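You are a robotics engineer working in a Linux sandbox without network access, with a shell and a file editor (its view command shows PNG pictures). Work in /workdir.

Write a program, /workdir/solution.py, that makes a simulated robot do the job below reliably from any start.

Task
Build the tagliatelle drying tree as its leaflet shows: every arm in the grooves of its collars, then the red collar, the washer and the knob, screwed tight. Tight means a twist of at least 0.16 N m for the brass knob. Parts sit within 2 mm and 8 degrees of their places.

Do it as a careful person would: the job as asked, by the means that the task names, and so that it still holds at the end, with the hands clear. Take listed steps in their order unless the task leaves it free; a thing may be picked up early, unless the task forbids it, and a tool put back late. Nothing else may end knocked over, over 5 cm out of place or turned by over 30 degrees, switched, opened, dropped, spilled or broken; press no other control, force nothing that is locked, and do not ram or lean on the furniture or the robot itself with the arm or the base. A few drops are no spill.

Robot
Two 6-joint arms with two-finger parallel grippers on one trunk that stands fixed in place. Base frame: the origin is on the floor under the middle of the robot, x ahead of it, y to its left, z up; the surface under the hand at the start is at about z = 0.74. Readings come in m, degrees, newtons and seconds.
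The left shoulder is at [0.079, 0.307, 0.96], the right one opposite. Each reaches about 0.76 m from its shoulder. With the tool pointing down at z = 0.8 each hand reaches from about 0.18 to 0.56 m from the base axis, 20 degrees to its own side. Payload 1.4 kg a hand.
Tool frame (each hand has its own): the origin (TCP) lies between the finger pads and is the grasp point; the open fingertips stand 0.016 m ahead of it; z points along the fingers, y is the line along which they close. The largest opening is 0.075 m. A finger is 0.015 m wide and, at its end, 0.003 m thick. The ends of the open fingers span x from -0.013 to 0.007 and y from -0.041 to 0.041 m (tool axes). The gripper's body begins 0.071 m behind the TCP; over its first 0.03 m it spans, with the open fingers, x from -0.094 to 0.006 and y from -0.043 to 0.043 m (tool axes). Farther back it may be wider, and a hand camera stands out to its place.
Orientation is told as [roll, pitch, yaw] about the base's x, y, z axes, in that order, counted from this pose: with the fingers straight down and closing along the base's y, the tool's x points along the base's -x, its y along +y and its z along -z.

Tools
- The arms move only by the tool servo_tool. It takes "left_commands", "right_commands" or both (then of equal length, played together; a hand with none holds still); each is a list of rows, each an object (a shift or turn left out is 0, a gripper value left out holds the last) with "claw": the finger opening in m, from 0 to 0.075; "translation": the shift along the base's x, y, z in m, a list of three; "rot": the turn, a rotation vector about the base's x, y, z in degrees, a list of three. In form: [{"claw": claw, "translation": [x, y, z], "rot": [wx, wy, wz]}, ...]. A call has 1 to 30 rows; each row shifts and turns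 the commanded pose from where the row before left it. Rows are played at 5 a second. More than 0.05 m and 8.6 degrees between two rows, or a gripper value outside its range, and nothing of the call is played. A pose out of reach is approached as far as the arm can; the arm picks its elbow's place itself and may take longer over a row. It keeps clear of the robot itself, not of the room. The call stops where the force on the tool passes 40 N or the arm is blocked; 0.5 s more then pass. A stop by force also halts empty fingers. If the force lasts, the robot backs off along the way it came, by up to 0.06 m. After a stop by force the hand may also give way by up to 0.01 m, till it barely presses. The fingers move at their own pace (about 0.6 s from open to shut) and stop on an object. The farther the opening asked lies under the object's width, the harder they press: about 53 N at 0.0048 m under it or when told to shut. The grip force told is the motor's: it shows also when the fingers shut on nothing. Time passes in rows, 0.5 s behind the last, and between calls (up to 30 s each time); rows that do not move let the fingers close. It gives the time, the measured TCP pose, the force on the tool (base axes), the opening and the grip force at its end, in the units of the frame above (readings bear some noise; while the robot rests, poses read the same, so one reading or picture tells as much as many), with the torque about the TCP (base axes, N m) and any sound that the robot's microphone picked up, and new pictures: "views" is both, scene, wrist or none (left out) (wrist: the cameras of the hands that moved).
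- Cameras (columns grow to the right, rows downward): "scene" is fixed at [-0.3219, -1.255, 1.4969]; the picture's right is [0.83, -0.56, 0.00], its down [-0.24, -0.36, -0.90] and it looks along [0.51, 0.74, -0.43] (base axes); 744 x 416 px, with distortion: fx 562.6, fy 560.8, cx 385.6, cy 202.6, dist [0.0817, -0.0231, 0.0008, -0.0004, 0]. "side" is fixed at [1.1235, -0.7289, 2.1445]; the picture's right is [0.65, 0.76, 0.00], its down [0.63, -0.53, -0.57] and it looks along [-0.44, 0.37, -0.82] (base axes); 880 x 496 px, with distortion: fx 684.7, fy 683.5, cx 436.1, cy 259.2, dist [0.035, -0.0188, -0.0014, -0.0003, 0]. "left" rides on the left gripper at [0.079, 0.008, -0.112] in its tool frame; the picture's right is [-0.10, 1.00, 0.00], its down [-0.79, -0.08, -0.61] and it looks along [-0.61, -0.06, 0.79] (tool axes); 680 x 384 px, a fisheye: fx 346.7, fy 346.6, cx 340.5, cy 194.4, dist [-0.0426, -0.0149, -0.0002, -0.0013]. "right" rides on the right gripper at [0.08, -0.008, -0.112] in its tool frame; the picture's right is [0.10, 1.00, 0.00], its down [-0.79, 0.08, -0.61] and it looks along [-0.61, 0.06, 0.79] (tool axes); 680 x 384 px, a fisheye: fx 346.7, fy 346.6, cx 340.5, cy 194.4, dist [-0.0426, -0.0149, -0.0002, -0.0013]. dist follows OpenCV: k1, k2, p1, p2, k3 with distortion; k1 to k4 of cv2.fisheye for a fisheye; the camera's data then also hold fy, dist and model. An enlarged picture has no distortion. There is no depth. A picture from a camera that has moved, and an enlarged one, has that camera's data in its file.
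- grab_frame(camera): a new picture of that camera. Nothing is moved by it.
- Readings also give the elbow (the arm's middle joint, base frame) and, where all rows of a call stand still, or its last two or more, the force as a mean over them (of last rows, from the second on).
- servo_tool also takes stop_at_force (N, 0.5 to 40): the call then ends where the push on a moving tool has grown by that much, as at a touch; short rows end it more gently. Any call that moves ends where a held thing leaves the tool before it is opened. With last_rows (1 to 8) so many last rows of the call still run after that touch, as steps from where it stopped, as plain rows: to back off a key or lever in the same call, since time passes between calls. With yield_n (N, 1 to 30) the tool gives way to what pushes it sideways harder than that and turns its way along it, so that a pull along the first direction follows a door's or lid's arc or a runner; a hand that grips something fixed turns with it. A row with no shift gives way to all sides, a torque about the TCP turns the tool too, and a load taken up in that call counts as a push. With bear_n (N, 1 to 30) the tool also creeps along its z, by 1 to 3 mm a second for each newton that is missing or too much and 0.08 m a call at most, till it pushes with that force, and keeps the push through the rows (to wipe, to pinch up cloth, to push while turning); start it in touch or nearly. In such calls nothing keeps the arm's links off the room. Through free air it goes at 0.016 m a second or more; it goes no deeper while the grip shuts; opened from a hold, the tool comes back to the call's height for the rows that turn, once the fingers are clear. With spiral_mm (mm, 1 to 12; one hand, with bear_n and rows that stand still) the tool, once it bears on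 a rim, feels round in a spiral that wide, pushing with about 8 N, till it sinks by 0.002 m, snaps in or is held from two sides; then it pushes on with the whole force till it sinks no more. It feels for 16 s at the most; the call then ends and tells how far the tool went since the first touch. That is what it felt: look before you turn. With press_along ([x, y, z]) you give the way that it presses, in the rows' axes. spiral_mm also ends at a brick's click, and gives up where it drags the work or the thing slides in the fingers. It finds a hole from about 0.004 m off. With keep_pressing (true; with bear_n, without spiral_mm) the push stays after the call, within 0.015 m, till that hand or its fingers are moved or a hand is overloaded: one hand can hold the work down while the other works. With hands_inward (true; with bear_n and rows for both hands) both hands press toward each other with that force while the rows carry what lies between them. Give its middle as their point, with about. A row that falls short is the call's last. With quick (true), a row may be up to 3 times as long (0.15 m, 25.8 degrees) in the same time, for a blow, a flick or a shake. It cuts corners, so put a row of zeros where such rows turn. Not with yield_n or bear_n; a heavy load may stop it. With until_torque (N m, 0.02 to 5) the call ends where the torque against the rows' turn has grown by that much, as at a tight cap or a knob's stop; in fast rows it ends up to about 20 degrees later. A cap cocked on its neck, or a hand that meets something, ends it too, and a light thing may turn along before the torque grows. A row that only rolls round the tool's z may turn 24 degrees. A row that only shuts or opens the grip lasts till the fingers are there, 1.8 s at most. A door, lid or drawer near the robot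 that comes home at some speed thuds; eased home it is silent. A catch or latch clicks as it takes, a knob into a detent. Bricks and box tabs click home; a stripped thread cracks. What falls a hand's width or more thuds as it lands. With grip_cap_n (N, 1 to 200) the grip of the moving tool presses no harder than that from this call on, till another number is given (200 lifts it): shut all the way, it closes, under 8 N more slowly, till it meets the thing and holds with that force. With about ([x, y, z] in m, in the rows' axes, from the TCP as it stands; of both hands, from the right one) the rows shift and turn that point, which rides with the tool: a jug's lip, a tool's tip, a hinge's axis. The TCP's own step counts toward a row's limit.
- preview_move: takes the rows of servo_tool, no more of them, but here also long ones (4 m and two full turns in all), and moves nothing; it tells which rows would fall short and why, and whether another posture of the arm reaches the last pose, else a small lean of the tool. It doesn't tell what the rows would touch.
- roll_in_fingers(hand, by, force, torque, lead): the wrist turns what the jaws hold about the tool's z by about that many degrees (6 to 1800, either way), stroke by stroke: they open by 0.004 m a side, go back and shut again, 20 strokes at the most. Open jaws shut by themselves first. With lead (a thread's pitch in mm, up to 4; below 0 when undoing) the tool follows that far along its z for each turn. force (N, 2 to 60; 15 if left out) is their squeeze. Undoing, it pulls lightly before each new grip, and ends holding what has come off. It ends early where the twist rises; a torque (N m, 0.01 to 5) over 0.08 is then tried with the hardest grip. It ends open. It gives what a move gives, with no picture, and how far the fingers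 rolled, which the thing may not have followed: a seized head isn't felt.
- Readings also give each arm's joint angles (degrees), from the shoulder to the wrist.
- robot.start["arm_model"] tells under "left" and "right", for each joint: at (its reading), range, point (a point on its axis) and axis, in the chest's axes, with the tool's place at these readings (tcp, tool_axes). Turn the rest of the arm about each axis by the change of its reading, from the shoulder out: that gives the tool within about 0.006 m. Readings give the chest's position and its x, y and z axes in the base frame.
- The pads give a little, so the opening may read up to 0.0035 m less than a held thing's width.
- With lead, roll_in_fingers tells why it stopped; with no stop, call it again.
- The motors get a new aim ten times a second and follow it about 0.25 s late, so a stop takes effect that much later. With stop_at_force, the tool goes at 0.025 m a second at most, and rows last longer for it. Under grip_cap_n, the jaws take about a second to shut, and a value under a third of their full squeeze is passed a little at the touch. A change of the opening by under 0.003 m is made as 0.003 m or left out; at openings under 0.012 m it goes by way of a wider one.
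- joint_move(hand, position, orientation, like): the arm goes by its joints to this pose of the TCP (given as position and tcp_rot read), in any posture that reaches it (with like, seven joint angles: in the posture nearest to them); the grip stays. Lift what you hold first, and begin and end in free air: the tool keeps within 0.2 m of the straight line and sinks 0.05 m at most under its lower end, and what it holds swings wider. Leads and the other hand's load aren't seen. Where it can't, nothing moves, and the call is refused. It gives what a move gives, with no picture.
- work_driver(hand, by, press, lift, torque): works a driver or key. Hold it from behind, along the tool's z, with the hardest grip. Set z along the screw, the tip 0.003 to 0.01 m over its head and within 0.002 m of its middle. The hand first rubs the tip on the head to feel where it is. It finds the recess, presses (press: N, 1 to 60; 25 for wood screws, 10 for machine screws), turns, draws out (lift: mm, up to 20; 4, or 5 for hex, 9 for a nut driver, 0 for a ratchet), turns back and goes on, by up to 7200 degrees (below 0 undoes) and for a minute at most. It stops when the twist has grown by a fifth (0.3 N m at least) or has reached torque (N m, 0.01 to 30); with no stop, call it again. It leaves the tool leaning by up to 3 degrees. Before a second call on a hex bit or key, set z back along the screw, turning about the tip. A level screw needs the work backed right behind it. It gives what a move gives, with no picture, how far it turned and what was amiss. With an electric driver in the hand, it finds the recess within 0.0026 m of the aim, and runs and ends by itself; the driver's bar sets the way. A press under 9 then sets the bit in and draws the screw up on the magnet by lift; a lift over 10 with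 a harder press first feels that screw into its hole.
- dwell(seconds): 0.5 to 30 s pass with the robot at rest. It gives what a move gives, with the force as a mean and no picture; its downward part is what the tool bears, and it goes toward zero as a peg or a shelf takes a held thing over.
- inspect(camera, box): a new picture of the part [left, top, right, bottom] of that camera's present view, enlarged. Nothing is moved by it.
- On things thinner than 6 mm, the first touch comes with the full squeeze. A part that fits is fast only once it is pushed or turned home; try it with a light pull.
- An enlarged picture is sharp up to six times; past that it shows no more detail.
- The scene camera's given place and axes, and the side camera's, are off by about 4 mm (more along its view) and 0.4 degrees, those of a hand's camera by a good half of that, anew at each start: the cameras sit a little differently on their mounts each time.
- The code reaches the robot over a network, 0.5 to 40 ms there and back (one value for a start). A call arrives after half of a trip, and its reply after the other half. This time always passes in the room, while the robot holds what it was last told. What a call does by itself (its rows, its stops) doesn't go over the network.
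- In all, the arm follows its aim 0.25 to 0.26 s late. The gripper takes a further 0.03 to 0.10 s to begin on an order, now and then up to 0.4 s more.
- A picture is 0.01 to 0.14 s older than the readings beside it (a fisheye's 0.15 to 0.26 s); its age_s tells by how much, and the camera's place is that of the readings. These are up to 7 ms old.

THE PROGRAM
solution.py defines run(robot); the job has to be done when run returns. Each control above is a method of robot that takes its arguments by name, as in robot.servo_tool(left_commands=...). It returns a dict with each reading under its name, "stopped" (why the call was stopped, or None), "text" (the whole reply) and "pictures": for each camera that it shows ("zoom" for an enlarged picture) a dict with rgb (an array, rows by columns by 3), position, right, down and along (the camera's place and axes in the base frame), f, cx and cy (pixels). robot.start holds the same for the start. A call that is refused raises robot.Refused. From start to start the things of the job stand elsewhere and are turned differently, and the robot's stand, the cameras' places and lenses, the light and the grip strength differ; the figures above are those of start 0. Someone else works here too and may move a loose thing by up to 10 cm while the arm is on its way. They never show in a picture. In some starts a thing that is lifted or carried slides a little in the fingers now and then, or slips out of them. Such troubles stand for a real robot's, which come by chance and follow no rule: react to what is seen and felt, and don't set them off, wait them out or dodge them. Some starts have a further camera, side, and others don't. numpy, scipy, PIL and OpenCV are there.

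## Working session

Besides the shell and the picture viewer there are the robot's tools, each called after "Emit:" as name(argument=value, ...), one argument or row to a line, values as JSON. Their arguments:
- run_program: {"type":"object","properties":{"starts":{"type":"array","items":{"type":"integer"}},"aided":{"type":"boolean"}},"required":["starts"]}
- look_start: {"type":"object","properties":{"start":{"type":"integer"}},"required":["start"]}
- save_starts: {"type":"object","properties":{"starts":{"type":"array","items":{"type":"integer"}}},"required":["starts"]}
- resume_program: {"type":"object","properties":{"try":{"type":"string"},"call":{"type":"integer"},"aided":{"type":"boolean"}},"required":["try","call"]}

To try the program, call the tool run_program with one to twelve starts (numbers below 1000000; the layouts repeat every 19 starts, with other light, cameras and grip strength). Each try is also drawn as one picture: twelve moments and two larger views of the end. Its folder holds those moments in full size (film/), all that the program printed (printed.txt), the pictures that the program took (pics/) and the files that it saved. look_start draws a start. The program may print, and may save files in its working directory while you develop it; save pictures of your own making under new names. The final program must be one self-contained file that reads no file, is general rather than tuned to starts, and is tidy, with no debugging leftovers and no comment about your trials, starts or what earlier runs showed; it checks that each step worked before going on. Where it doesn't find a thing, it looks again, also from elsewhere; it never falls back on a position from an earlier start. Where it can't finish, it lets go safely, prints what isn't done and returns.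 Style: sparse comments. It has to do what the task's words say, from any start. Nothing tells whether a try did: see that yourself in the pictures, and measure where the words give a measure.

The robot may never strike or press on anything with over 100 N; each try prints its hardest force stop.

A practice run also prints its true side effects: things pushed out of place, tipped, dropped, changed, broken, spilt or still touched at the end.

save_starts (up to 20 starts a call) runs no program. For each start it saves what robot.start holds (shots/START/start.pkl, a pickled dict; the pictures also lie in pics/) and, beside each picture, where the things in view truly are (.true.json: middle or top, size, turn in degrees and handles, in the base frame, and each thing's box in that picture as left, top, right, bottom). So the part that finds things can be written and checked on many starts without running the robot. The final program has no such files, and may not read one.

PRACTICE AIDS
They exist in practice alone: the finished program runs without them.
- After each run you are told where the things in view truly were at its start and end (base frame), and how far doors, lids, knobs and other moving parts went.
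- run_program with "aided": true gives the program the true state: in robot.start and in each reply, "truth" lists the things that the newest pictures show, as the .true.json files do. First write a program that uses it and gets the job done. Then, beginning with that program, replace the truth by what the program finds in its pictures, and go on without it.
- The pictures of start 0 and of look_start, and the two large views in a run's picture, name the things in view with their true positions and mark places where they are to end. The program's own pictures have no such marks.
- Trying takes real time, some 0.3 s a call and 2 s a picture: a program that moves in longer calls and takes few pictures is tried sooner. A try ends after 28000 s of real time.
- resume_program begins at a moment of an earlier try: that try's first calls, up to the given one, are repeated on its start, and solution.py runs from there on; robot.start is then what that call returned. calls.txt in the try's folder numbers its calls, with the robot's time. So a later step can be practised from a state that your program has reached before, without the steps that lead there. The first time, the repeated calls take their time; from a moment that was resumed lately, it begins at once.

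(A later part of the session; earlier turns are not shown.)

```bash
cd /workdir; cat src/00_head.py src/10_shape.py src/30_arm.py
```

```text
"""Builds the tagliatelle drying tree.

Each arm is calibrated against the tree's foot with its own camera. Parts are
located by fitting their shapes to picture edges, on the table, in the fingers
and on the rod. Lengths are in metres, angles in radians.
"""
from contextlib import suppress
from functools import lru_cache
from itertools import groupby, product

import cv2
import numpy as np
from scipy.spatial.transform import Rotation

MM = 1e-3
DEG = np.pi / 180
UP = np.array([0.0, 0.0, 1.0])
TABLE = 0.74

FOOT_RADIUS = 85 * MM
FIRST_SEAT = 118 * MM
ROD_TIP = 273 * MM
COLLAR_RADIUS = 21 * MM
GROOVE_WIDTH = 25 * MM
GROOVE_DEPTH = 3 * MM
TWIST = 30 * DEG
PITCH = 1.25 * MM
KNOB_LEAN = 52 * DEG
# Finger sections in mm: z, x on the camera's side, x on the far side, inner and outer face.
FINGER = [(-55, 6.3, -72.7, 5.0, 25.4), (-11.2, 5.8, -28.3, 0.6, 7.6), (15, 6.0, -6.4, 0.0, 2.75)]


class Setback(Exception):
    """A step did not work."""


# ---------------------------------------------------------------- poses

def turn(vector):
    return Rotation.from_rotvec(vector).as_matrix()


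def turn_of(matrix):
    return Rotation.from_matrix(matrix).as_rotvec()


def pose(place=(0, 0, 0), axes=None):
    T = np.eye(4)
    T[:3, 3] = place
    if axes is not None:
        T[:3, :3] = axes
    return T


def upright(place, yaw=0.0):
    return pose(place, turn(UP * yaw))


def inverse(T):
    return pose(-T[:3, 3] @ T[:3, :3], T[:3, :3].T)


def apply(T, points):
    return np.asarray(points) @ T[:3, :3].T + T[:3, 3]


def nudged(T, step):
    """T shifted by step[:3] and turned by step[3:] about its own origin."""
    return pose(T[:3, 3] + step[:3], turn(step[3:]) @ T[:3, :3])


def shifted(T, shift):
    return pose(T[:3, 3] + shift, T[:3, :3])


def gap(A, B):
    """The step that takes B to A."""
    return np.r_[A[:3, 3] - B[:3, 3], turn_of(A[:3, :3] @ B[:3, :3].T)]


def lever(arm):
    """How a pose step at one point shows at a point that lies `arm` from it."""
    L = np.eye(6)
    L[:3, 3:] = np.cross(arm, np.eye(3))
    return L


def tool_axes(heading, lean):
    """Fingers leaning from straight down toward the heading, closing level."""
    return turn(UP * heading) @ turn([0, -lean, 0]) @ np.diag([-1.0, 1.0, -1.0])


def flat(angle):
    return np.array([np.cos(angle), np.sin(angle), 0.0])


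def bearing(vector):
    return np.arctan2(vector[1], vector[0])


def wrap(angle, period=np.pi):
    return (angle + period / 2) % period - period / 2


def yaw_of(T):
    return bearing(T[:3, 0])


def tilt_of(T):
    return np.arccos(np.clip(T[2, 2], -1, 1))


def heading_of(tool):
    return bearing(tool[:3, 1]) - np.pi / 2


def backed_off(tool, back=15 * MM, up=35 * MM):
    return shifted(tool, UP * up - flat(heading_of(tool)) * back)


def length(v):
    return np.linalg.norm(v, axis=-1)


def unit(v):
    return v / (length(v)[..., None] + 1e-12)


# ---------------------------------------------------------------- shapes

def circle(radius, start=0.0, end=2 * np.pi, count=48):
    a = np.linspace(start, end, count, endpoint=end - start < 6)
    return radius * np.c_[np.cos(a), np.sin(a)]


class Shape:
    """Convex pieces, and the edges of theirs that can show in a picture."""

    def __init__(self):
        self.pieces = []
        self.edges = np.zeros((0, 4, 3))
        self.sharp = np.zeros(0, bool)

    def loft(self, rings, marked=None):
        a = np.asarray(rings, float)
        b = np.roll(a, -1, 1)
        side = unit(np.cross(b[:-1] - a[1:], b[1:] - a[:-1]))
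        for k, faces in enumerate(side):
            normals = np.vstack([faces, UP, -UP])
            self.pieces.append((normals, (normals @ a[k:k + 2].reshape(-1, 3).T).max(1)))
        faces = np.concatenate([[0 * a[0] - UP], side, [0 * a[0] + UP]])
        self.add_edges(a, b, faces[:-1], faces[1:], np.repeat(np.arange(len(a)) == marked, a.shape[1]))
        self.add_edges(a[:-1], a[1:], np.roll(side, 1, 1), side)
        return self

    def add_edges(self, a, b, n1, n2, sharp=False):
        new = np.stack(np.broadcast_arrays(a, b, n1, n2), -2).reshape(-1, 4, 3)
        crease = (new[:, 2] * new[:, 3]).sum(1) < 0.45
        self.edges = np.vstack([self.edges, new])
        self.sharp = np.r_[self.sharp, crease | sharp]

    def prism(self, outline, low, high):
        return self.loft([np.c_[outline, np.full(len(outline), z)] for z in (low, high)])

    def turned(self, profile, count=48):
        return self.loft([np.c_[circle(r * MM, count=count), np.full(count, z * MM)] for r, z in profile])

    def hole(self, radius, z, facing=1):
        ring = np.c_[circle(radius, count=24), np.full(24, z)]
        self.add_edges(ring, np.roll(ring, -1, 0), UP * facing, UP * facing, sharp=True)
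        return self

    def shoulders(self, low, high, yaw):
        half = np.arccos(GROOVE_WIDTH / 2 / COLLAR_RADIUS)
        for a in (yaw + np.pi / 2, yaw - np.pi / 2):
            self.prism(circle(COLLAR_RADIUS, a - half, a + half, 15), low, high)
        return self

    def hides(self, points, eye, grow):
        hidden = np.zeros(len(points), bool)
        for normals, offsets in self.pieces:
            along = (eye - points) @ normals.T
            t = (offsets + grow - points @ normals.T) / np.where(along == 0, 1e-12, along)
            enter = np.where(along < 0, t, 0).max(1)
            leave = np.where(along >= 0, t, 1).min(1)
            hidden |= np.maximum(enter, 0) < np.minimum(leave, 1)
        return hidden

    def distance(self, points):
        return min((points @ normals.T - offsets).max(1).min() for normals, offsets in self.pieces)

    def cloud(self, spacing=4 * MM):
        points = np.vstack([np.linspace(a, b, int(length(b - a) / spacing) + 2) for a, b, _, _ in self.edges])
        return points[np.unique(np.rint(points / spacing), axis=0, return_index=True)[1]]

    def join(self, other, T):
        for normals, offsets in other.pieces:
            normals = normals @ T[:3, :3].T
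            self.pieces.append((normals, offsets + normals @ T[:3, 3]))
        edges = other.edges @ T[:3, :3].T
        edges[:, :2] += T[:3, 3]
        self.edges, self.sharp = np.vstack([self.edges, edges]), np.r_[self.sharp, other.sharp]
        return self

    def outline(self, eye, count, in_view):
        """Visible edge points: places, directions, and outward normals (zero on creases)."""
        a, b, n1, n2 = self.edges.transpose(1, 0, 2)
        front1, front2 = ((eye - a) * n1).sum(1) > 0, ((eye - a) * n2).sum(1) > 0
        rim = front1 != front2
        seen = length(np.cross(unit(a - eye), unit(b - eye))) * (rim | front1 & self.sharp)
        total = np.cumsum(seen)
        at = (np.arange(8 * count) + 0.5) / (8 * count) * total[-1]
        k = np.searchsorted(total, at)
        points = b[k] + (a[k] - b[k]) * ((total[k] - at) / (seen[k] + 1e-12))[:, None]
        keep = np.flatnonzero(in_view(points))
        keep = keep[::len(keep) // count + 1]
        keep = keep[~self.hides(points[keep], eye, -0.1 * MM)]
        return points[keep], unit(b - a)[k][keep], ((n1 + n2) * rim[:, None])[k][keep]


def collar_shape(height, grooved):
    top = height - GROOVE_DEPTH * grooved
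    shape = Shape().prism(circle(COLLAR_RADIUS), GROOVE_DEPTH, top).shoulders(0, GROOVE_DEPTH, 0)
    shape.hole(5.7 * MM, top)
    return shape.shoulders(top, height, TWIST) if grooved else shape


def slab(long, wide, corner, height):
    def outline(inset, z):
        arcs = [circle(corner - inset, k * np.pi / 2, (k + 1) * np.pi / 2, 6) + np.multiply(side, middle)
                for k, side in enumerate([(1, 1), (-1, 1), (-1, -1), (1, -1)])]
        return np.c_[np.vstack(arcs), np.full(24, z)] * MM

    middle = [long / 2 - corner, wide / 2 - corner]
    return Shape().loft([outline(0.45, 0), outline(0, 0.7), outline(0, height - 0.7), outline(0.45, height)], marked=2)


def foot_shape(grooved):
    shape = Shape().turned([(84, 2), (85, 3), (85, 22.4), (84, 25), (81.5, 26)], 72)
    shape.turned([(30, 26), (30, 32), (19.5, 37.5), (14, 70), (16, 97.7), (21, 106), (21, FIRST_SEAT / MM)], 32)
    shape.turned([(4, FIRST_SEAT / MM), (4, 271), (2.8, 273)], 24)
    return shape.shoulders(FIRST_SEAT, FIRST_SEAT + GROOVE_DEPTH, 0) if grooved else shape


@lru_cache(50)
def gripper_shape(opening):
    shape = Shape()
    for side in (1, -1):
        shape.loft([(np.array([[near, inner, z], [near, outer, z], [far, outer, z], [far, inner, z]]) * MM
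                     + [0, opening / 2, 0])[::side] * [1, side, 1] for z, near, far, inner, outer in FINGER])
    shape.pieces.append((np.vstack([np.eye(3), -np.eye(3)]), np.array([9, 66, -54, 94, 66, 200]) * MM))
    return shape


class Kind:
    """A kind of part. Its origin is the middle of its underside; grip is where the TCP holds it.

    Each tint gives ranges of log brightness, red over green and green over blue against the table's.
    """

    def __init__(self, name, shape, size, rise, grip, squeeze, *tints):
        self.name, self.shape, self.squeeze, self.tints = name, shape, squeeze, tints
        self.long, self.width, self.height = np.multiply(size, MM)
        self.rise, self.grip = rise * MM, np.array([-grip[0], 0, grip[1]]) * MM
        self.cloud = shape.cloud()


WHITE = [(0.1, 2), (0.08, 0.24), (-0.24, -0.05)]
ARM = Kind("arm", slab(260, 24, 5.9, 8).hole(4.6 * MM, 8 * MM), (260, 24, 8), 5, (60, 11.5), 60,
           [(0.05, 1.2), (0.28, 0.44), (0.1, 0.32)])
COLLAR = Kind("collar", collar_shape(22 * MM, True), (42, 42, 22), 19, (3, 21), 25,
              [(-1.2, 0.4), (0.46, 0.72), (0.1, 0.36)])
RED = Kind("red collar", collar_shape(15 * MM, False), (42, 42, 15), 15, (3, 20), 25,
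           [(-1.5, 0.5), (0.78, 1.5), (-0.2, 0.12)])
WASHER = Kind("washer", Shape().turned([(12, 0), (12, 1.7)], 72).hole(4.35 * MM, 1.7 * MM), (24, 24, 1.7), 1.7, (6.5, 11), 40,
              [(-0.6, 2), *WHITE[1:]])
KNOB = Kind("knob", Shape().turned([(10, 0), (10, 7)]).turned(
    [(14.3, 7), (16.2, 7.8), (17, 9.7), (17, 20.5), (16.5, 21.8), (15.2, 22.3)]), (34, 34, 22.3), 22.3, (3, 23), 25,
    [(-1, 2), (0.12, 0.5), (0.3, 1.3)], [(0.5, 2), (0.1, 0.3), (0.02, 0.3)])
TRAY = Kind("tray", slab(240, 220, 10, 17), (240, 220, 17), 0, (0, 0), 0, WHITE)
TRAY.cloud = np.vstack([TRAY.cloud, slab(233, 213, 7, 17).cloud()])
STEPS = [ARM, COLLAR] * 5 + [ARM, RED, WASHER, KNOB]
FOOT, PLAIN_FOOT = foot_shape(True), foot_shape(False)
ARM_HOLE = Shape().hole(4.6 * MM, 8 * MM)
ROD = Shape().turned([(3.9, -60), (3.9, -2), (2.8, 0)], 24)
HAND_CLOUD = np.vstack([gripper_shape(0).cloud(8 * MM), [0.095, 0, -0.112], [0.08, 0.02, -0.112], [0.08, -0.02, -0.112],
                        apply(pose([-0.042, 0, -0.2]), slab(104, 132, 10, 146).cloud(15 * MM))])
FOOT_CLOUD = FOOT.cloud(7 * MM)
# ---------------------------------------------------------------- arms

JOINTS = [0, 1, 3, 4, 5, 6]
STILL = {"translation": [0, 0, 0]}
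DEAD_BAND = np.array([0.3, 0.9, 0.75, 0.75, 0.6, 0.5]) * DEG
BACKLASH = np.array([0.11, 0.04, 0.02, 0.02, 0.11, 0.08]) * DEG
# The elbow stays short of straight and of folded.
LOWEST, HIGHEST = np.radians([[-140, -26, 24, -180, 0, -180], [140, 180, 166, 180, 180, 180]])
SPARE_LOW, SPARE_HIGH = np.radians([[2, 4, 10, 2, 2, 2], [2, 2, 4, 2, 2, 2]])
# What the readings miss: base shift, base tilt, joint offsets, sag per N m, gripper shift and turn.
ERROR_MEAN = np.r_[np.zeros(5), np.zeros(6), np.array([0, 0.03, 0, 0.35, 0.6, 0]) * DEG, np.zeros(6)]
ERROR_SPREAD = np.r_[[15 * MM] * 3, [1 * DEG] * 2, np.array([0.5, 0.7, 0.5, 3, 3, 3]) * DEG,
                     np.array([0.01, 0.03, 0.06, 0.12, 0.25, 0.01]) * DEG, [0.8 * MM] * 3, [0.2 * DEG] * 3]


class Chain:
    """An arm's kinematics, as read by the motors and as calibrated."""

    def __init__(self, model, chest):
        self.home = np.radians(model["at"])[JOINTS]
        low, high = np.radians(model["range"])[JOINTS].T
        self.low, self.high = np.maximum(low + 2 * DEG, LOWEST), np.minimum(high - 2 * DEG, HIGHEST)
        self.points = np.array(model["point"])[JOINTS] + chest
        self.axes = unit(np.array(model["axis"])[JOINTS])
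        self.tool = pose(np.add(model["tcp"], chest), turn(turn_of(np.transpose(model["tool_axes"]))))
        self.error = ERROR_MEAN.copy()

    def links(self, q):
        R, t, axes, points = np.eye(3), np.zeros(3), [], []
        for axis, point, step in zip(self.axes, self.points, turn(self.axes * (q - self.home)[:, None])):
            axes.append(R @ axis)
            points.append(R @ point + t)
            R = R @ step
            t = points[-1] - R @ point
        return pose(t, R) @ self.tool, np.array(axes), np.array(points)

    def nominal(self, q):
        return self.links(q)[0]

    def jacobian(self, q):
        T, axes, points = self.links(q)
        return np.vstack([np.cross(axes, T[:3, 3] - points).T, axes.T])

    def weight_torques(self, q):
        T, axes, p = self.links(q)
        masses = np.array([0, 1.2, 1.0, 0.45, 0.4, 0.6])
        centres = np.vstack([(p[:4] + p[1:5]) / 2, p[5], apply(T, [-0.044, 0, -0.08])])
        moment = np.cumsum((masses[:, None] * centres)[::-1], 0)[::-1] - np.cumsum(masses[::-1])[::-1, None] * p
        return (axes * np.cross(moment, -9.81 * UP)).sum(1)

    def true(self, q, error=None):
        e = self.error if error is None else error
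        T = shifted(self.nominal(q + e[5:11] + e[11:17] * self.weight_torques(q)), -self.points[0])
        return pose(self.points[0] + e[:3], turn([e[3], e[4], 0])) @ T @ pose(e[17:20], turn(e[20:23]))

    def headroom(self, T):
        """The camera's distance from the plate that carries the arm, and from the arm's foot."""
        x, _, z = apply(T, [0.08, 0, -0.112]) - self.points[0]
        return x - 0.125 + max(z, 0)

    def solve(self, T, q=None):
        """Joint angles that truly give T, or None."""
        if self.headroom(T) < 10 * MM:
            return None
        if q is None:
            q = np.array([bearing(T[:3, 3] - self.points[0]) * self.axes[0, 2], 0.6, 1.6, 0.3, 1.57, 0])
        scale = np.array([1, 1, 1, 0.2, 0.2, 0.2])
        for _ in range(25):
            miss = gap(T, self.true(q)) * scale
            if length(miss) < 0.02 * MM:
                return q
            J = self.jacobian(q) * scale[:, None]
            step = np.linalg.solve(J.T @ J + 2e-5 * np.eye(6), J.T @ miss)
            q = np.clip(q + step * min(1, 0.4 / np.abs(step).max()), self.low, self.high)
        return None


class Hand:
    """One arm with its gripper and camera. Its commands make up for the joints' friction."""

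    def __init__(self, robot, side):
        self.robot, self.side = robot, side
        self.chain = Chain(robot.start["arm_model"][side], np.array(robot.start["chest position"]))
        self.shoulder = self.chain.points[0]
        self.read(robot.start)
        self.lens = robot.start["pictures"][side]
        axes = np.transpose([self.lens[name] for name in ("right", "down", "along")])
        self.mount = inverse(self.reading) @ pose(self.lens["position"], turn(turn_of(axes)))
        self.aim, self.goal = self.reading, self.q
        self.way = np.zeros(6)
        self.bias, self.band = np.zeros(6), DEAD_BAND.copy()
        self.adrift = False
        self.load = self.other = None

    def read(self, reply):
        value = lambda name: np.array(reply[f"{self.side}_{name}"], float)
        axes = Rotation.from_euler("xyz", value("tcp_rot"), degrees=True).as_matrix() @ tool_axes(0, 0)
        self.reading = pose(value("position"), axes)
        self.opening, self.force = float(value("opening")), value("force")
        q = np.radians(value("joint angles"))[JOINTS]
        weight = np.array([8, 8, 8, 0.8, 0.8, 0.8])
        J = self.chain.jacobian(q) * weight[:, None]
        self.q = q + np.linalg.solve(J.T @ J + np.eye(6), J.T @ (weight * gap(self.reading, self.chain.nominal(q))))

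    @property
    def joints(self):
        return self.q - BACKLASH * self.way

    @property
    def tool(self):
        return self.chain.true(self.joints)

    def radial(self, place):
        return bearing(place - self.shoulder)

    def reaches(self, T):
        chain = self.chain
        q = None if chain.headroom(T) < 18 * MM else chain.solve(T)
        return q is not None and all(q > chain.low + SPARE_LOW) and all(q < chain.high - SPARE_HIGH)

    def play(self, rows, **options):
        for k in range(0, len(rows), 30):
            reply = self.robot.servo_tool(**{self.side + "_commands": rows[k:k + 30]}, **options)
            self.read(reply)
            self.other.read(reply)
            if reply["stopped"] or "out of reach" in reply["text"]:
                self.aim, self.goal, self.bias = self.reading, self.q, np.zeros(6)
                self.adrift = True
                raise Setback(f"the {self.side} hand fell short: {reply['stopped'] or 'out of reach'}")
        return reply

    def rows_to(self, aim):
        step, self.aim = gap(aim, self.aim), aim
        count = int(max(length(step[:3]) / 0.048, length(step[3:]) / (8.3 * DEG))) + 1
        return [{"translation": (step[:3] / count).tolist(), "rot": np.degrees(step[3:] / count).tolist()}
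                for _ in range(count)]

    def follow(self, path, rest=0, claw=None, free=True, **options):
        """Plays joint targets, one a row. A joint with next to no way to go is left inside its dead band."""
        path = np.array(path)
        anchor, rows = self.joints, []
        driven = np.abs(path - anchor).max(0) > 0.1 * DEG
        for q in path:
            away = driven & (np.abs(q - anchor) > 0.1 * DEG)
            self.way, anchor = np.where(away, np.sign(q - anchor), self.way), np.where(away, q, anchor)
            self.goal = np.where(driven, q + BACKLASH * self.way, self.q)
            rows += self.rows_to(self.chain.nominal(self.goal + self.bias + self.band * self.way * driven))
        if claw is not None:
            rows[0]["claw"] = float(claw)
        reply = self.play(rows + [STILL] * rest, **options)
        if free and rest:
            short = np.clip(self.goal - self.q, -DEAD_BAND, DEAD_BAND) * driven
            self.bias += 0.15 * short
            self.band = np.clip(self.band + 0.15 * short * self.way, 0.5 * DEAD_BAND, 2 * DEAD_BAND)
        return reply

    def path(self, poses):
        path, q = [], self.joints
        for T in poses:
            q = self.chain.solve(T, q)
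            if q is None:
                raise Setback(f"the {self.side} hand cannot reach {T[:3, 3].round(3)}")
            path.append(q)
        return path

    def move(self, *targets, speed=0.18, **options):
        """Goes in straight lines through the targets, easing out of the first row and into the last."""
        poses, T = [], self.tool
        for target in targets:
            step = gap(target, T)
            count = int(max(length(step[:3]), 0.3 * length(step[3:])) / (0.2 * speed)) + 1
            poses += [nudged(T, step * k / count) for k in range(1, count + 1)]
            T = target
        path = self.path(poses)
        if length(step[:3]) / count > 0.008:
            path.insert(-1, 0.75 * path[-1] + 0.25 * (path[-2] if len(path) > 1 else self.joints))
        return self.follow(path, **options)

    def clearance(self, T, obstacles, opening, q=None, load=None):
        """The distance of gripper, camera, forearm and load from obstacle points and the table."""
        local = apply(inverse(T), obstacles)
        near = local[length(local) < 0.25]
        stalk = apply(T, np.linspace(self.mount[:3, 3], [0, 0, -0.125], 5))
        balls = [(stalk[0], 16 * MM)] + [(p, 9 * MM) for p in stalk[1:]]
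        if q is not None:
            joints = self.chain.links(q)[2]
            balls += [(p, 45 * MM) for p in [*joints[4:], *np.linspace(joints[3], joints[2], 6)[:4]]]
        room = [min(length(obstacles - p).min(), p[2] - TABLE) - radius for p, radius in balls]
        room.append(self.chain.headroom(T))
        if len(near):
            room.append(gripper_shape(round(opening, 3)).distance(near))
            if load:
                room.append(load[0].shape.distance(apply(inverse(load[1]), near)))
        if load:
            room.append(apply(T @ load[1], load[0].cloud)[:, 2].min() - TABLE)
        return min(room)

    def standpoint(self, place, heading, lean, obstacles):
        """The pose nearest to a place, back along the heading, that is in reach and has room."""
        poses = (pose(place - flat(heading) * back, tool_axes(heading, lean)) for back in np.arange(0, 0.2, 0.01))
        return next((T for T in poses if self.reaches(T) and self.clearance(T, obstacles, 0.075) > 15 * MM), None)

    def route(self, target, obstacles, opening):
        """Joint targets from here to a pose, by way of backed-off poses where something is in between."""
        ends = [self.joints, self.path([target])[0]]
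        room = lambda q: self.clearance(self.chain.true(q), obstacles, opening, q, self.load)
        need = min(25 * MM, 0.8 * min(map(room, ends)) - 0.5 * MM)
        backed = [[], []]
        for nodes, q in zip(backed, ends):
            T = self.chain.true(q)
            for back, up, out in [(0, 0, 0), (0, 0.04, 0), (0.04, 0.05, 0), (0, 0.12, 0), (0.08, 0.12, 0.04),
                                  (0.14, 0.03, 0), (0.12, 0.05, 0.12), (0.15, 0.2, 0.1), (0.24, 0.05, 0.08)]:
                shift = UP * up - flat(self.radial(T[:3, 3])) * back + [0, np.sign(self.shoulder[1]) * out, 0]
                nodes.append(self.chain.solve(shifted(T, shift), q))
        ways = [[ends[0], a, b, ends[1]] for a, b in product(*backed) if a is not None and b is not None]
        span = lambda a, b: length((b - a) * [0.5, 0.5, 0.35, 0.25, 0.25, 0.15])
        rooms = {}

        def leg(a, b):
            key = a.tobytes() + b.tobytes()
            if key not in rooms:
                rooms[key] = min(room(q) - need - min(0.3 * span(q, ends[0]), 0.3 * span(q, ends[1]), 25 * MM - need)
                                 for q in np.linspace(a, b, int(span(a, b) / 0.015) + 2))
            return rooms[key]

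        ways.sort(key=lambda way: sum(map(span, way, way[1:])))
        best = next((way for way in ways if all(leg(a, b) >= 0 for a, b in zip(way, way[1:]))), None)
        best = best or max(ways, key=lambda way: min(map(leg, way, way[1:])))
        return [q for a, b in zip(best, best[1:]) if span(a, b) > 0.1 * MM
                for q in np.linspace(a, b, int(span(a, b) / 0.04) + 3)[1:]]

    def travel(self, target, obstacles, claw=None):
        path = self.route(target, obstacles, max(self.opening, claw or 0)) or [self.joints]
        path.insert(-1, 0.75 * path[-1] + 0.25 * path[-2 if len(path) > 1 else 0])
        return self.follow(path, rest=2, claw=claw)

    def settle(self, target, shift=0.6 * MM, angle=0.6 * DEG, tries=5):
        goal = self.path([target])
        for _ in range(tries):
            miss = gap(target, self.tool)
            if length(miss[:3] * [1, 1, 0.5]) < shift and length(miss[3:]) < angle:
                return True
            self.follow(goal, rest=2)
        return False

    def offset(self, point, place):
        """The joint steps of shoulder and wrist that would bring a point of the tool to a place."""
        now, T = apply(self.tool, point), self.tool
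        J = (lever(now - T[:3, 3]) @ self.chain.jacobian(self.joints))[:3]
        step = np.zeros(6)
        step[[1, 3, 4]] = np.linalg.solve(J[:, [1, 3, 4]], place - now)
        return step

    def nudge(self, step, moving):
        """Small joint steps. Joints stick, so each is shaken into place with a fading swing."""
        goal, rows = self.q + step * moving, []
        for swing in (2.8, -2.4, 2.1, -1.85, 1.6, -1.4, 1.2, -1.0, 0):
            rows += self.rows_to(self.chain.nominal(goal + self.bias + swing * DEAD_BAND * moving)) + [STILL]
        self.way = self.way * ~moving
        self.play(rows)
        self.bias += np.where(moving, 0.4, 1) * np.clip(goal - self.q, -2 * DEG, 2 * DEG)

    def regain_aim(self):
        """After a stop the commanded pose is only roughly known; a shaken arm comes to rest on it."""
        if self.adrift:
            self.nudge(np.zeros(6), np.ones(6, bool))
            self.aim, self.bias, self.adrift = self.reading, np.zeros(6), False

    def lower_shoulder(self, angle):
        self.follow([self.joints + [0, angle * k / 6, 0, 0, 0, 0] for k in range(1, 7)], rest=2, free=False)

    def relax(self):
        self.follow([self.joints], rest=1, free=False)

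    def fingers(self, opening, force=None):
        cap = {} if force is None else {"grip_cap_n": force}
        return self.play([{"claw": float(opening)}], **cap)

    def look(self, points=None):
        """An enlarged picture around the points, or a wide one of what lies ahead of the fingers."""
        camera, box = self.tool @ self.mount, [140, 0, 540, 60]
        if points is not None:
            p = apply(inverse(camera), points)
            angle = np.arctan2(length(p[:, :2]), p[:, 2])
            radius = self.lens["f"] * angle * np.polyval([*self.lens["dist"][::-1], 1], angle ** 2)
            at = unit(p[:, :2]) * radius[:, None] + [self.lens["cx"], self.lens["cy"]]
            low = np.clip(at.min(0), [60, 0], [540, 300])
            box = np.r_[low, np.clip(at.max(0), low + 60, [620, 384])].astype(int).tolist()
        picture = self.robot.inspect(camera=self.side, box=box)["pictures"]["zoom"]
        view = View(picture["rgb"], picture["f"], [picture["cx"], picture["cy"]], camera)
        view.joints = self.joints
        view.opening = self.opening  # dev
        view.blockers = [(gripper_shape(self.opening), self.tool)]
        return view
```

```bash
cd /workdir; cat src/20_view.py src/40_find.py src/45_spot.py
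```

```text
# ---------------------------------------------------------------- seeing

FINEST = 0.1 * MM
CONTRAST = np.array([[1 / 3, 2, 0], [1 / 3, -2, 1.5], [1 / 3, 0, -1.5]])


class View:
    """An enlarged hand-camera picture with the camera's pose."""

    def __init__(self, rgb, focal, centre, camera):
        self.rgb, self.focal, self.centre, self.camera = rgb, focal, np.asarray(centre), camera
        self.size = np.array(rgb.shape[1::-1])
        smooth = cv2.GaussianBlur(rgb.astype(np.float32), (0, 0), 0.7) + 12
        self.tones = np.dstack([smooth, cv2.GaussianBlur(smooth, (0, 0), 4)])
        self.blockers = []

    @property
    def eye(self):
        return self.camera[:3, 3]

    def move_to(self, tool, mount):
        self.camera, self.blockers = tool @ mount, [(self.blockers[0][0], tool)]

    def pixels(self, points):
        p = (points - self.eye) @ self.camera[:3, :3]
        return p[..., :2] / np.maximum(p[..., 2:], 1e-3) * self.focal + self.centre

    def inside(self, pixels, margin=3):
        return ((pixels > margin) & (pixels < self.size - margin)).all(-1)

    def sample(self, image, pixels):
        at = pixels.astype(np.float32)
        return cv2.remap(image, at[..., 0], at[..., 1], cv2.INTER_LINEAR, borderMode=cv2.BORDER_REPLICATE)

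    def colours(self):
        """Log brightness about the picture's median, log red over green, log green over blue."""
        r, g, b = np.log(self.tones[..., :3] - 8).transpose(2, 0, 1)
        return g - np.median(g), r - g, g - b

    def clear(self, points, others=(), grow=0.7 * MM):
        free = self.inside(self.pixels(points))
        for shape, T in [*self.blockers, *others]:
            back = inverse(T)
            free[free] = ~shape.hides(apply(back, points[free]), apply(back, self.eye), grow)
        return free

    def contour(self, shape, T, others=(), count=400):
        """Edge pixels of a shape at T, steps across the edges, and their motion in such steps per pose step."""
        in_view = lambda points: self.inside(self.pixels(apply(T, points)))
        points, tangents, outward = shape.outline(apply(inverse(T), self.eye), count, in_view)
        points = apply(T, points)
        keep = self.clear(points, others)
        points, tangents, outward = points[keep], tangents[keep] @ T[:3, :3].T, outward[keep] @ T[:3, :3].T
        at = self.pixels(points)
        normal = unit(self.pixels(points + 1e-5 * tangents) - at)[:, ::-1] * [-1, 1]
        slope = np.stack([((self.pixels(points + 1e-6 * e) - at) * normal).sum(1) for e in np.eye(3)], 1) / 1e-6
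        step = np.where((slope * outward).sum(1) < 0, -1, 1) * np.maximum(length(slope) * FINEST, 1)
        slope = slope / step[:, None]
        return at, normal * step[:, None], np.c_[slope, np.cross(points - T[:3, 3], slope)]

    def edge_strength(self, at, normal, reach):
        steps = np.arange(-reach - 1, reach + 2)[None, :, None] * normal[:, None]
        side = normal[:, None, ::-1] * [-1, 1]
        strip = np.mean([self.sample(self.tones, at[:, None] + steps + k * side) for k in (-3, -1.5, 0, 1.5, 3)], 0)
        change = (strip[:, 2:, :3] - strip[:, :-2, :3]) / strip[:, 1:-1, 3:]
        return length(change @ CONTRAST) * self.inside(at[:, None] + steps[:, 1:-1], 1)


class Fit:
    """A pose with its information matrix; support is the share of the contour found in the picture."""

    def __init__(self, T, info=None, support=0.0, count=0):
        self.T, self.info, self.support, self.count = T, info, support, count


def spread(shift, tilt, yaw, height=None):
    """Pose covariance from deviations in mm and degrees."""
    return np.diag(np.square([shift * MM, shift * MM, (shift if height is None else height) * MM,
                              tilt * DEG, tilt * DEG, yaw * DEG]))


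def along(ray, shift):
    """Pose covariance of a shift along a ray."""
    return np.pad(np.outer(ray, ray), (0, 3)) * shift ** 2


def edge_peaks(strength, keep=4):
    left, mid, right = strength[:, :-2], strength[:, 1:-1], strength[:, 2:]
    peak = np.where((mid > left) & (mid >= right), mid, 0)
    fine = np.clip(0.5 * (right - left) / np.maximum(2 * mid - left - right, 1e-6), -0.5, 0.5)
    k = np.argsort(-peak, 1)[:, :keep]
    peak = np.take_along_axis(peak, k, 1)
    weight = peak ** 2 / (peak ** 2 + 0.07 ** 2) * np.sqrt(peak / (peak[:, :1] + 1e-6))
    return k + np.take_along_axis(fine, k, 1) - (mid.shape[1] - 1) / 2, weight


def search(view, shape, T, cov, others):
    """The pose within the spread cov whose contour lies best on edges."""
    at, normal, J = view.contour(shape, T, others, 250)
    if len(at) < 15:
        return T
    root = np.linalg.cholesky(cov)
    J = J @ root
    wide = np.percentile(length(J), 80)
    reach = int(np.clip(3 * wide, 6, 110))
    strength = view.edge_strength(at, normal, reach)
    strength = (strength ** 2 / (strength ** 2 + 0.15 ** 2)).astype(np.float32)
    rng = np.random.default_rng(0)
    tries = rng.normal(size=(4000, 6)) * 1.2
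    stiff = J.T @ J / len(J)
    for blur in np.geomspace(np.clip(wide / 6, 1.5, 8), 1.2, 5):
        field = cv2.dilate(strength, np.ones((1, 2 * int(blur) + 1), np.uint8))
        field = cv2.GaussianBlur(field, (int(blur) * 4 + 1, 1), blur * 0.7)
        k = np.clip(np.rint(tries @ J.T).astype(int) + reach, 0, 2 * reach)
        score = field[np.arange(len(J)), k].mean(1) - 0.004 * (tries ** 2).sum(1)
        best = tries[np.argsort(-score)[:40]]
        jitter = np.linalg.cholesky(np.linalg.inv(stiff / (0.6 * blur) ** 2 + 6 * np.eye(6)))
        tries = np.vstack([best, np.repeat(best, 30, 0) + rng.normal(size=(1200, 6)) @ jitter.T])
    return nudged(T, root @ best[0])


def fit(view, shape, guess, cov, others=(), start=None):
    """Locates a shape near a guessed pose."""
    T = search(view, shape, guess, cov, others) if start is None else start
    prior = np.linalg.inv(cov)
    for reach, widths in ((10, (4, 3, 2)), (6, (2, 1.5, 1.2)), (5, (1.2, 1, 1))):
        at, normal, J = view.contour(shape, T, others)
        if len(at) < 20:
            return Fit(guess, np.zeros((6, 6)))
        offsets, weights = edge_peaks(view.edge_strength(at, normal, reach))
        step, away = np.zeros(6), gap(T, guess)
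        for width in np.repeat(widths, 2):
            miss = offsets - (J @ step)[:, None]
            like = weights * np.exp(-0.5 * (miss / width) ** 2)
            share = like / (like.sum(1, keepdims=True) + 0.25) * 0.3 / width ** 2
            info = (J * share.sum(1)[:, None]).T @ J
            step += np.linalg.solve(info + prior, J.T @ (share * miss).sum(1) - prior @ (away + step))
        T = nudged(T, step)
    return Fit(T, info, (weights * np.exp(-0.5 * (miss / 1.5) ** 2)).max(1).mean(), len(at))


def fit_widely(view, shape, guess, cov, others=(), good=0.7, tries=10):
    """Like fit, from several beginnings until one is good."""
    best = fit(view, shape, guess, cov, others)
    draws = np.random.default_rng(1).multivariate_normal(np.zeros(6), cov, tries)
    for step in draws:
        if best.support > good:
            break
        T = fit(view, shape, nudged(guess, step), cov / 2, others).T
        other = fit(view, shape, guess, cov, others, search(view, shape, T, cov / 9, others))
        best = max(best, other, key=lambda f: f.support)
    return best


def fit_any_yaw(view, shape, guess, cov, others=(), step=2.5 * DEG):
    """Like fit, for a part whose turn about its axis is unknown."""
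    T = fit(view, shape, guess, cov, others).T
    turns = [T @ upright([0, 0, 0], a) for a in np.arange(0, np.pi, step)]
    scores = []
    for S in turns:
        at, normal, _ = view.contour(shape, S, others, 500)
        strength = view.edge_strength(at, normal, 3).max(1) if len(at) else np.zeros(1)
        scores.append((strength ** 2 / (strength ** 2 + 0.1 ** 2)).mean())
    scores = np.array(scores)
    peaks = np.flatnonzero((scores >= np.roll(scores, 1)) & (scores >= np.roll(scores, -1)))
    fits = [fit(view, shape, pose(guess[:3, 3], guess[:3, :3] @ T[:3, :3].T @ turns[k][:3, :3]), cov, others, turns[k])
            for k in peaks[np.argsort(-scores[peaks])[:3]]]
    return max(fits, key=lambda f: f.support)




def notch_turn(view, T, others):
    """The turn about its axis that puts a collar's notches where its lower rim differs from its side in colour."""
    angles = np.arange(0, 360, 1.5) * DEG
    outward = np.c_[np.cos(angles), np.sin(angles), 0 * angles]
    rim, side = (apply(T, outward * COLLAR_RADIUS + UP * z * MM) for z in (1.5, 5))
    facing = (outward @ T[:3, :3].T * unit(view.eye - rim))[:, :2].sum(1)
    weight = np.clip(facing - 0.15, 0, 0.4) * view.clear(rim, others, 0) * view.clear(side, others, 0)
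    tones = np.log(view.sample(view.tones, view.pixels(np.array([rim, side])))[..., :3])
    contrast = length((tones[0] - tones[1]) @ CONTRAST)
    notched = np.abs(np.sin(angles - angles[:120, None])) < GROOVE_WIDTH / 2 / COLLAR_RADIUS
    return angles[np.argmax(notched @ (weight * (contrast ** 2 / (contrast ** 2 + 0.3 ** 2) - 0.5)))]


def fit_part(view, kind, guess, cov, others=()):
    """Locates a part near a guessed pose, however it is turned about its axis."""
    seen = fit_widely(view, kind.shape, guess, cov, others, good=0.65, tries=4)
    if kind is RED:
        seen.T = seen.T @ upright([0, 0, 0], notch_turn(view, seen.T, others))
        seen = fit(view, kind.shape, seen.T, spread(0.5, 0.5, 0.3), others, seen.T)
    elif kind in (ARM, COLLAR):
        start = guess if kind is ARM else seen.T
        turned = fit_any_yaw(view, kind.shape, start, cov, others, (0.7 if kind is ARM else 2.5) * DEG)
        seen = turned if turned.support > seen.support + 0.015 else seen
    return seen
# ---------------------------------------------------------------- finding

def ramp(x, low, high):
    return np.clip((x - low) / (high - low), 0, 1).astype(np.float32)


def ring(radius, z, start=0.0, end=2 * np.pi, count=12):
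    return np.c_[circle(radius, start, end, count), np.full(count, z)]


def table_grid(step):
    x, y = np.meshgrid(np.arange(0.2, 0.85, step), np.arange(-0.7, 0.7, step), indexing="ij")
    return np.dstack([x, y, np.full_like(x, TABLE)])


def coverage(view, image, grid, offsets):
    """For each grid point, the picture's mean value at the offsets from it."""
    total = np.zeros(grid.shape[:2], np.float32)
    for offset in offsets:
        at = view.pixels(grid + offset)
        total += view.sample(image, at) * view.inside(at)
    return total / len(offsets)


def spot_foot(view):
    """The best place for a white disc that carries a wooden post, and its score."""
    light, red, yellow = view.colours()
    white = ramp(light, 0.0, 0.25) * ramp(np.hypot(red, yellow), 0.25, 0.12)
    wood = ramp(red, 0.03, 0.12) * ramp(yellow, 0.12, 0.25)
    grid = table_grid(5 * MM)
    top = np.vstack([ring(r * MM, 26 * MM) for r in (45, 60, 75)])
    post = np.outer(np.linspace(25, 110, 8), UP * MM)
    score = (coverage(view, white, grid, top) * coverage(view, wood, grid, post)
             * (1 - coverage(view, white, grid, ring(105 * MM, 0, np.pi / 2, 1.5 * np.pi))))
    best = np.unravel_index(score.argmax(), score.shape)
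    return grid[best], score[best]


def jitter(view, place, shift=0.3, angle=0.06):
    """Covariance of a seen pose that comes from the unsteadiness of the camera's own pose."""
    L = lever(place - view.eye)
    return L @ spread(shift, angle, angle) @ L.T


def softened(info, cov):
    return info @ np.linalg.inv(np.eye(6) + cov @ info)


class Calibration:
    """Estimates an arm's errors together with the foot's place from sightings of the foot."""

    def __init__(self, hand, place):
        self.hand, self.sightings = hand, []
        self.middle = hand.chain.solve(pose(hand.shoulder * [0, 0.5, 0] + [0.42, 0, 0.88], tool_axes(0, 25 * DEG)))
        self.prior = np.r_[ERROR_MEAN, place[:2]]
        self.state = self.prior.copy()
        self.weight = np.diag(np.r_[ERROR_SPREAD, 0.1, 0.1] ** -2.0)
        self.cov = np.linalg.inv(self.weight)

    @property
    def foot(self):
        return pose([*self.state[-2:], TABLE])

    def expected(self, view, state):
        camera = self.hand.chain.true(view.joints, state) @ self.hand.mount
        return view.camera @ inverse(camera) @ pose([*state[-2:], TABLE])

    def slopes(self, function):
        T = function(self.state)
        return T, np.transpose([gap(function(self.state + 1e-5 * e), T) / 1e-5 for e in np.eye(len(self.state))])

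    def predict(self, view):
        T, J = self.slopes(lambda state: self.expected(view, state))
        cov = 2 * J @ self.cov @ J.T + jitter(view, T[:3, 3], 1.5, 0.25)
        cov[5], cov[:, 5], cov[5, 5] = 0, 0, 1e-8
        return T, cov

    def add(self, view, seen):
        far = length(seen.T[:3, 3] - view.eye) * 400 / view.focal
        ray = unit(seen.T[:3, 3] - view.eye)
        noise = jitter(view, seen.T[:3, 3]) + spread(0.2, 0.08, 1000) + along(ray, 0.015 * far ** 2)
        self.sightings.append((view, seen.T, softened(seen.info, noise)))
        self.solve()
        while self.misfit().max() > 40 and len(self.sightings) > 2:
            del self.sightings[self.misfit().argmax()]
            self.solve()

    def solve(self):
        chain = self.hand.chain
        terms = [(lambda state, view=view: self.expected(view, state), T, info) for view, T, info in self.sightings]
        terms.append((lambda state: chain.true(self.middle, state), chain.nominal(self.middle),
                      np.diag([(5 * MM) ** -2] * 3 + [0] * 3)))
        for _ in range(3):
            H, g = self.weight.copy(), self.weight @ (self.prior - self.state)
            for function, T, info in terms:
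                guess, J = self.slopes(function)
                H += J.T @ info @ J
                g += J.T @ info @ gap(T, guess)
            self.cov = np.linalg.inv(H)
            self.state += self.cov @ g
        chain.error = self.state[:-2].copy()

    def misfit(self):
        misses = [(gap(T, self.expected(view, self.state)), info) for view, T, info in self.sightings]
        return np.array([miss @ info @ miss for miss, info in misses])


def find_foot(view):
    """The foot in a picture whose camera may be some degrees off, or None."""
    place, score = spot_foot(view)
    if score < 0.3:
        return None
    seen = fit_widely(view, PLAIN_FOOT, pose(place), spread(5, 3.5, 0.01) + along(place + UP * 0.03 - view.eye, 0.07))
    return seen if seen.support > 0.5 else None
class Thing:
    def __init__(self, kind, T, merit):
        self.kind, self.T, self.merit = kind, T, merit

    @property
    def place(self):
        return self.T[:3, 3]

    def covers(self, place, margin=0.0):
        local = apply(inverse(self.T), [*place[:2], self.place[2] + self.kind.height / 2])
        return all(np.abs(local[:2]) < np.array([self.kind.long, self.kind.width]) / 2 + margin)


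class Layout:
    """A wide picture laid flat on the table, in which the loose things are looked for."""

    def __init__(self, view, others):
        self.view, self.others, self.step = view, others, 2.5 * MM
        colours = np.dstack(view.colours())
        table = colours[(colours[..., 1] < -0.06) & (colours[..., 0] > -1)]
        self.tints = colours - (np.median(table, 0) if len(table) > 3000 else np.float32([-0.4, -0.16, 0.14]))
        self.grid = table_grid(self.step) + UP * 15 * MM
        coarse = self.grid[::4, ::4]
        known = view.clear(coarse.reshape(-1, 3), others).reshape(coarse.shape[:2]).astype(np.uint8)
        self.known = cv2.resize(cv2.erode(known, np.ones((2, 2))), self.grid.shape[1::-1]) > 0

    def match(self, kind):
        tint = self.view.sample(self.tints, self.view.pixels(self.grid))
        return ramp(np.min([length(tint - np.clip(tint, *np.transpose(box))) for box in kind.tints], 0), 0.06, 0)

    def patches(self, kind):
        """How well a patch of the kind's colour and outline stands out at each place, and at which turn."""
        match, round_part = self.match(kind), kind.long == kind.width
        within, outside = np.where(self.known, match, np.float32(0.45)), match * self.known
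        span = int((np.hypot(kind.long, kind.width) / 2 + 0.02) / self.step)
        cells = np.moveaxis(np.mgrid[-span:span + 1, -span:span + 1], 0, -1) * self.step
        corner = kind.width / 2 if round_part else 6 * MM
        yaws, scores = np.arange(0, 1 if round_part else 180, 4) * DEG, []
        mean = lambda image, mask: cv2.filter2D(image, -1, (mask / mask.sum()).astype(np.float32), borderType=cv2.BORDER_CONSTANT)
        for yaw in yaws:
            beyond = np.abs(cells @ turn(UP * yaw)[:2, :2]) - [kind.long / 2 - corner, kind.width / 2 - corner]
            depth = length(np.maximum(beyond, 0)) - corner
            rim = (depth > 7 * MM) & (depth < 15 * MM)
            scores.append(mean(within, depth < -2 * MM) * (1 - mean(outside, rim)))
        return np.max(scores, 0) * self.known, yaws[np.argmax(scores, 0)]

    def rings(self, kind):
        """The same for a flat ring that may be as white as the tray; it is told by its edges."""
        step = self.step / 2
        light = self.view.sample(self.tints[..., 0], self.view.pixels(table_grid(step) + UP * 15 * MM))
        dx, dy = np.gradient(cv2.GaussianBlur(light, (0, 0), 0.7))
        span = int(kind.width / step)
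        x, y = np.mgrid[-span:span + 1, -span:span + 1] * step
        band = np.exp(-0.5 * ((np.hypot(x, y) - kind.width / 2) / MM) ** 2)
        band = band / band.sum() / (x * x + y * y + 1e-12)
        steep = dx * dx + dy * dy + 0.02 ** 2
        score = sum(cv2.filter2D(image / steep, -1, (band * kernel).astype(np.float32))
                    for image, kernel in ((dx * dx - dy * dy, x * x - y * y), (2 * dx * dy, 2 * x * y)))
        score = cv2.dilate(score, np.ones((2, 2)))[::2, ::2] * cv2.blur(self.match(kind), (7, 7)) * self.known
        return 1.5 * score, np.zeros_like(score)

    def find(self, kind, floor):
        """The things of a kind that the picture shows. floor gives the height of what lies under a place."""
        view, found = self.view, []
        score, yaws = self.rings(kind) if kind is WASHER else self.patches(kind)
        tops = np.argwhere((score >= cv2.dilate(score, np.ones((13, 13)))) & (score > 0.5))
        for cell in sorted(map(tuple, tops), key=lambda cell: -score[cell])[:2 * STEPS.count(kind) + 1]:
            place = self.grid[cell]
            if any(thing.covers(place, 8 * MM) for thing in found):
                continue
            ray = (place - view.eye) / (view.eye - place)[2]
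            levels = floor(place) * (kind is not TRAY) + np.array({ARM: [0, 17], WASHER: [0, 9]}.get(kind, [0])) * MM
            guess = upright(place - UP * kind.height / 2, yaws[cell])
            guess = shifted(guess, ray * (guess[2, 3] - TABLE - levels.mean()))
            cov = spread(4, 5 if kind is KNOB else 0.7, 2.5, 1) + along(ray, 3 * MM + np.ptp(levels) / 2)
            seen = fit_widely(view, kind.shape, guess, cov, self.others, good=0.6, tries=3)
            if kind in (COLLAR, RED) and seen.support > 0.45:
                seen = fit_part(view, kind, seen.T, spread(1.5, 0.7, 3), self.others)
            if seen.support > 0.55:
                drop = min(seen.T[2, 3] - TABLE - levels, key=lambda drop: abs(drop + 2 * MM))
                T = shifted(seen.T, ray * drop * (abs(drop) < 10 * MM))
                found.append(Thing(kind, T, seen.support * min(score[cell], 0.9)))
        return found
```

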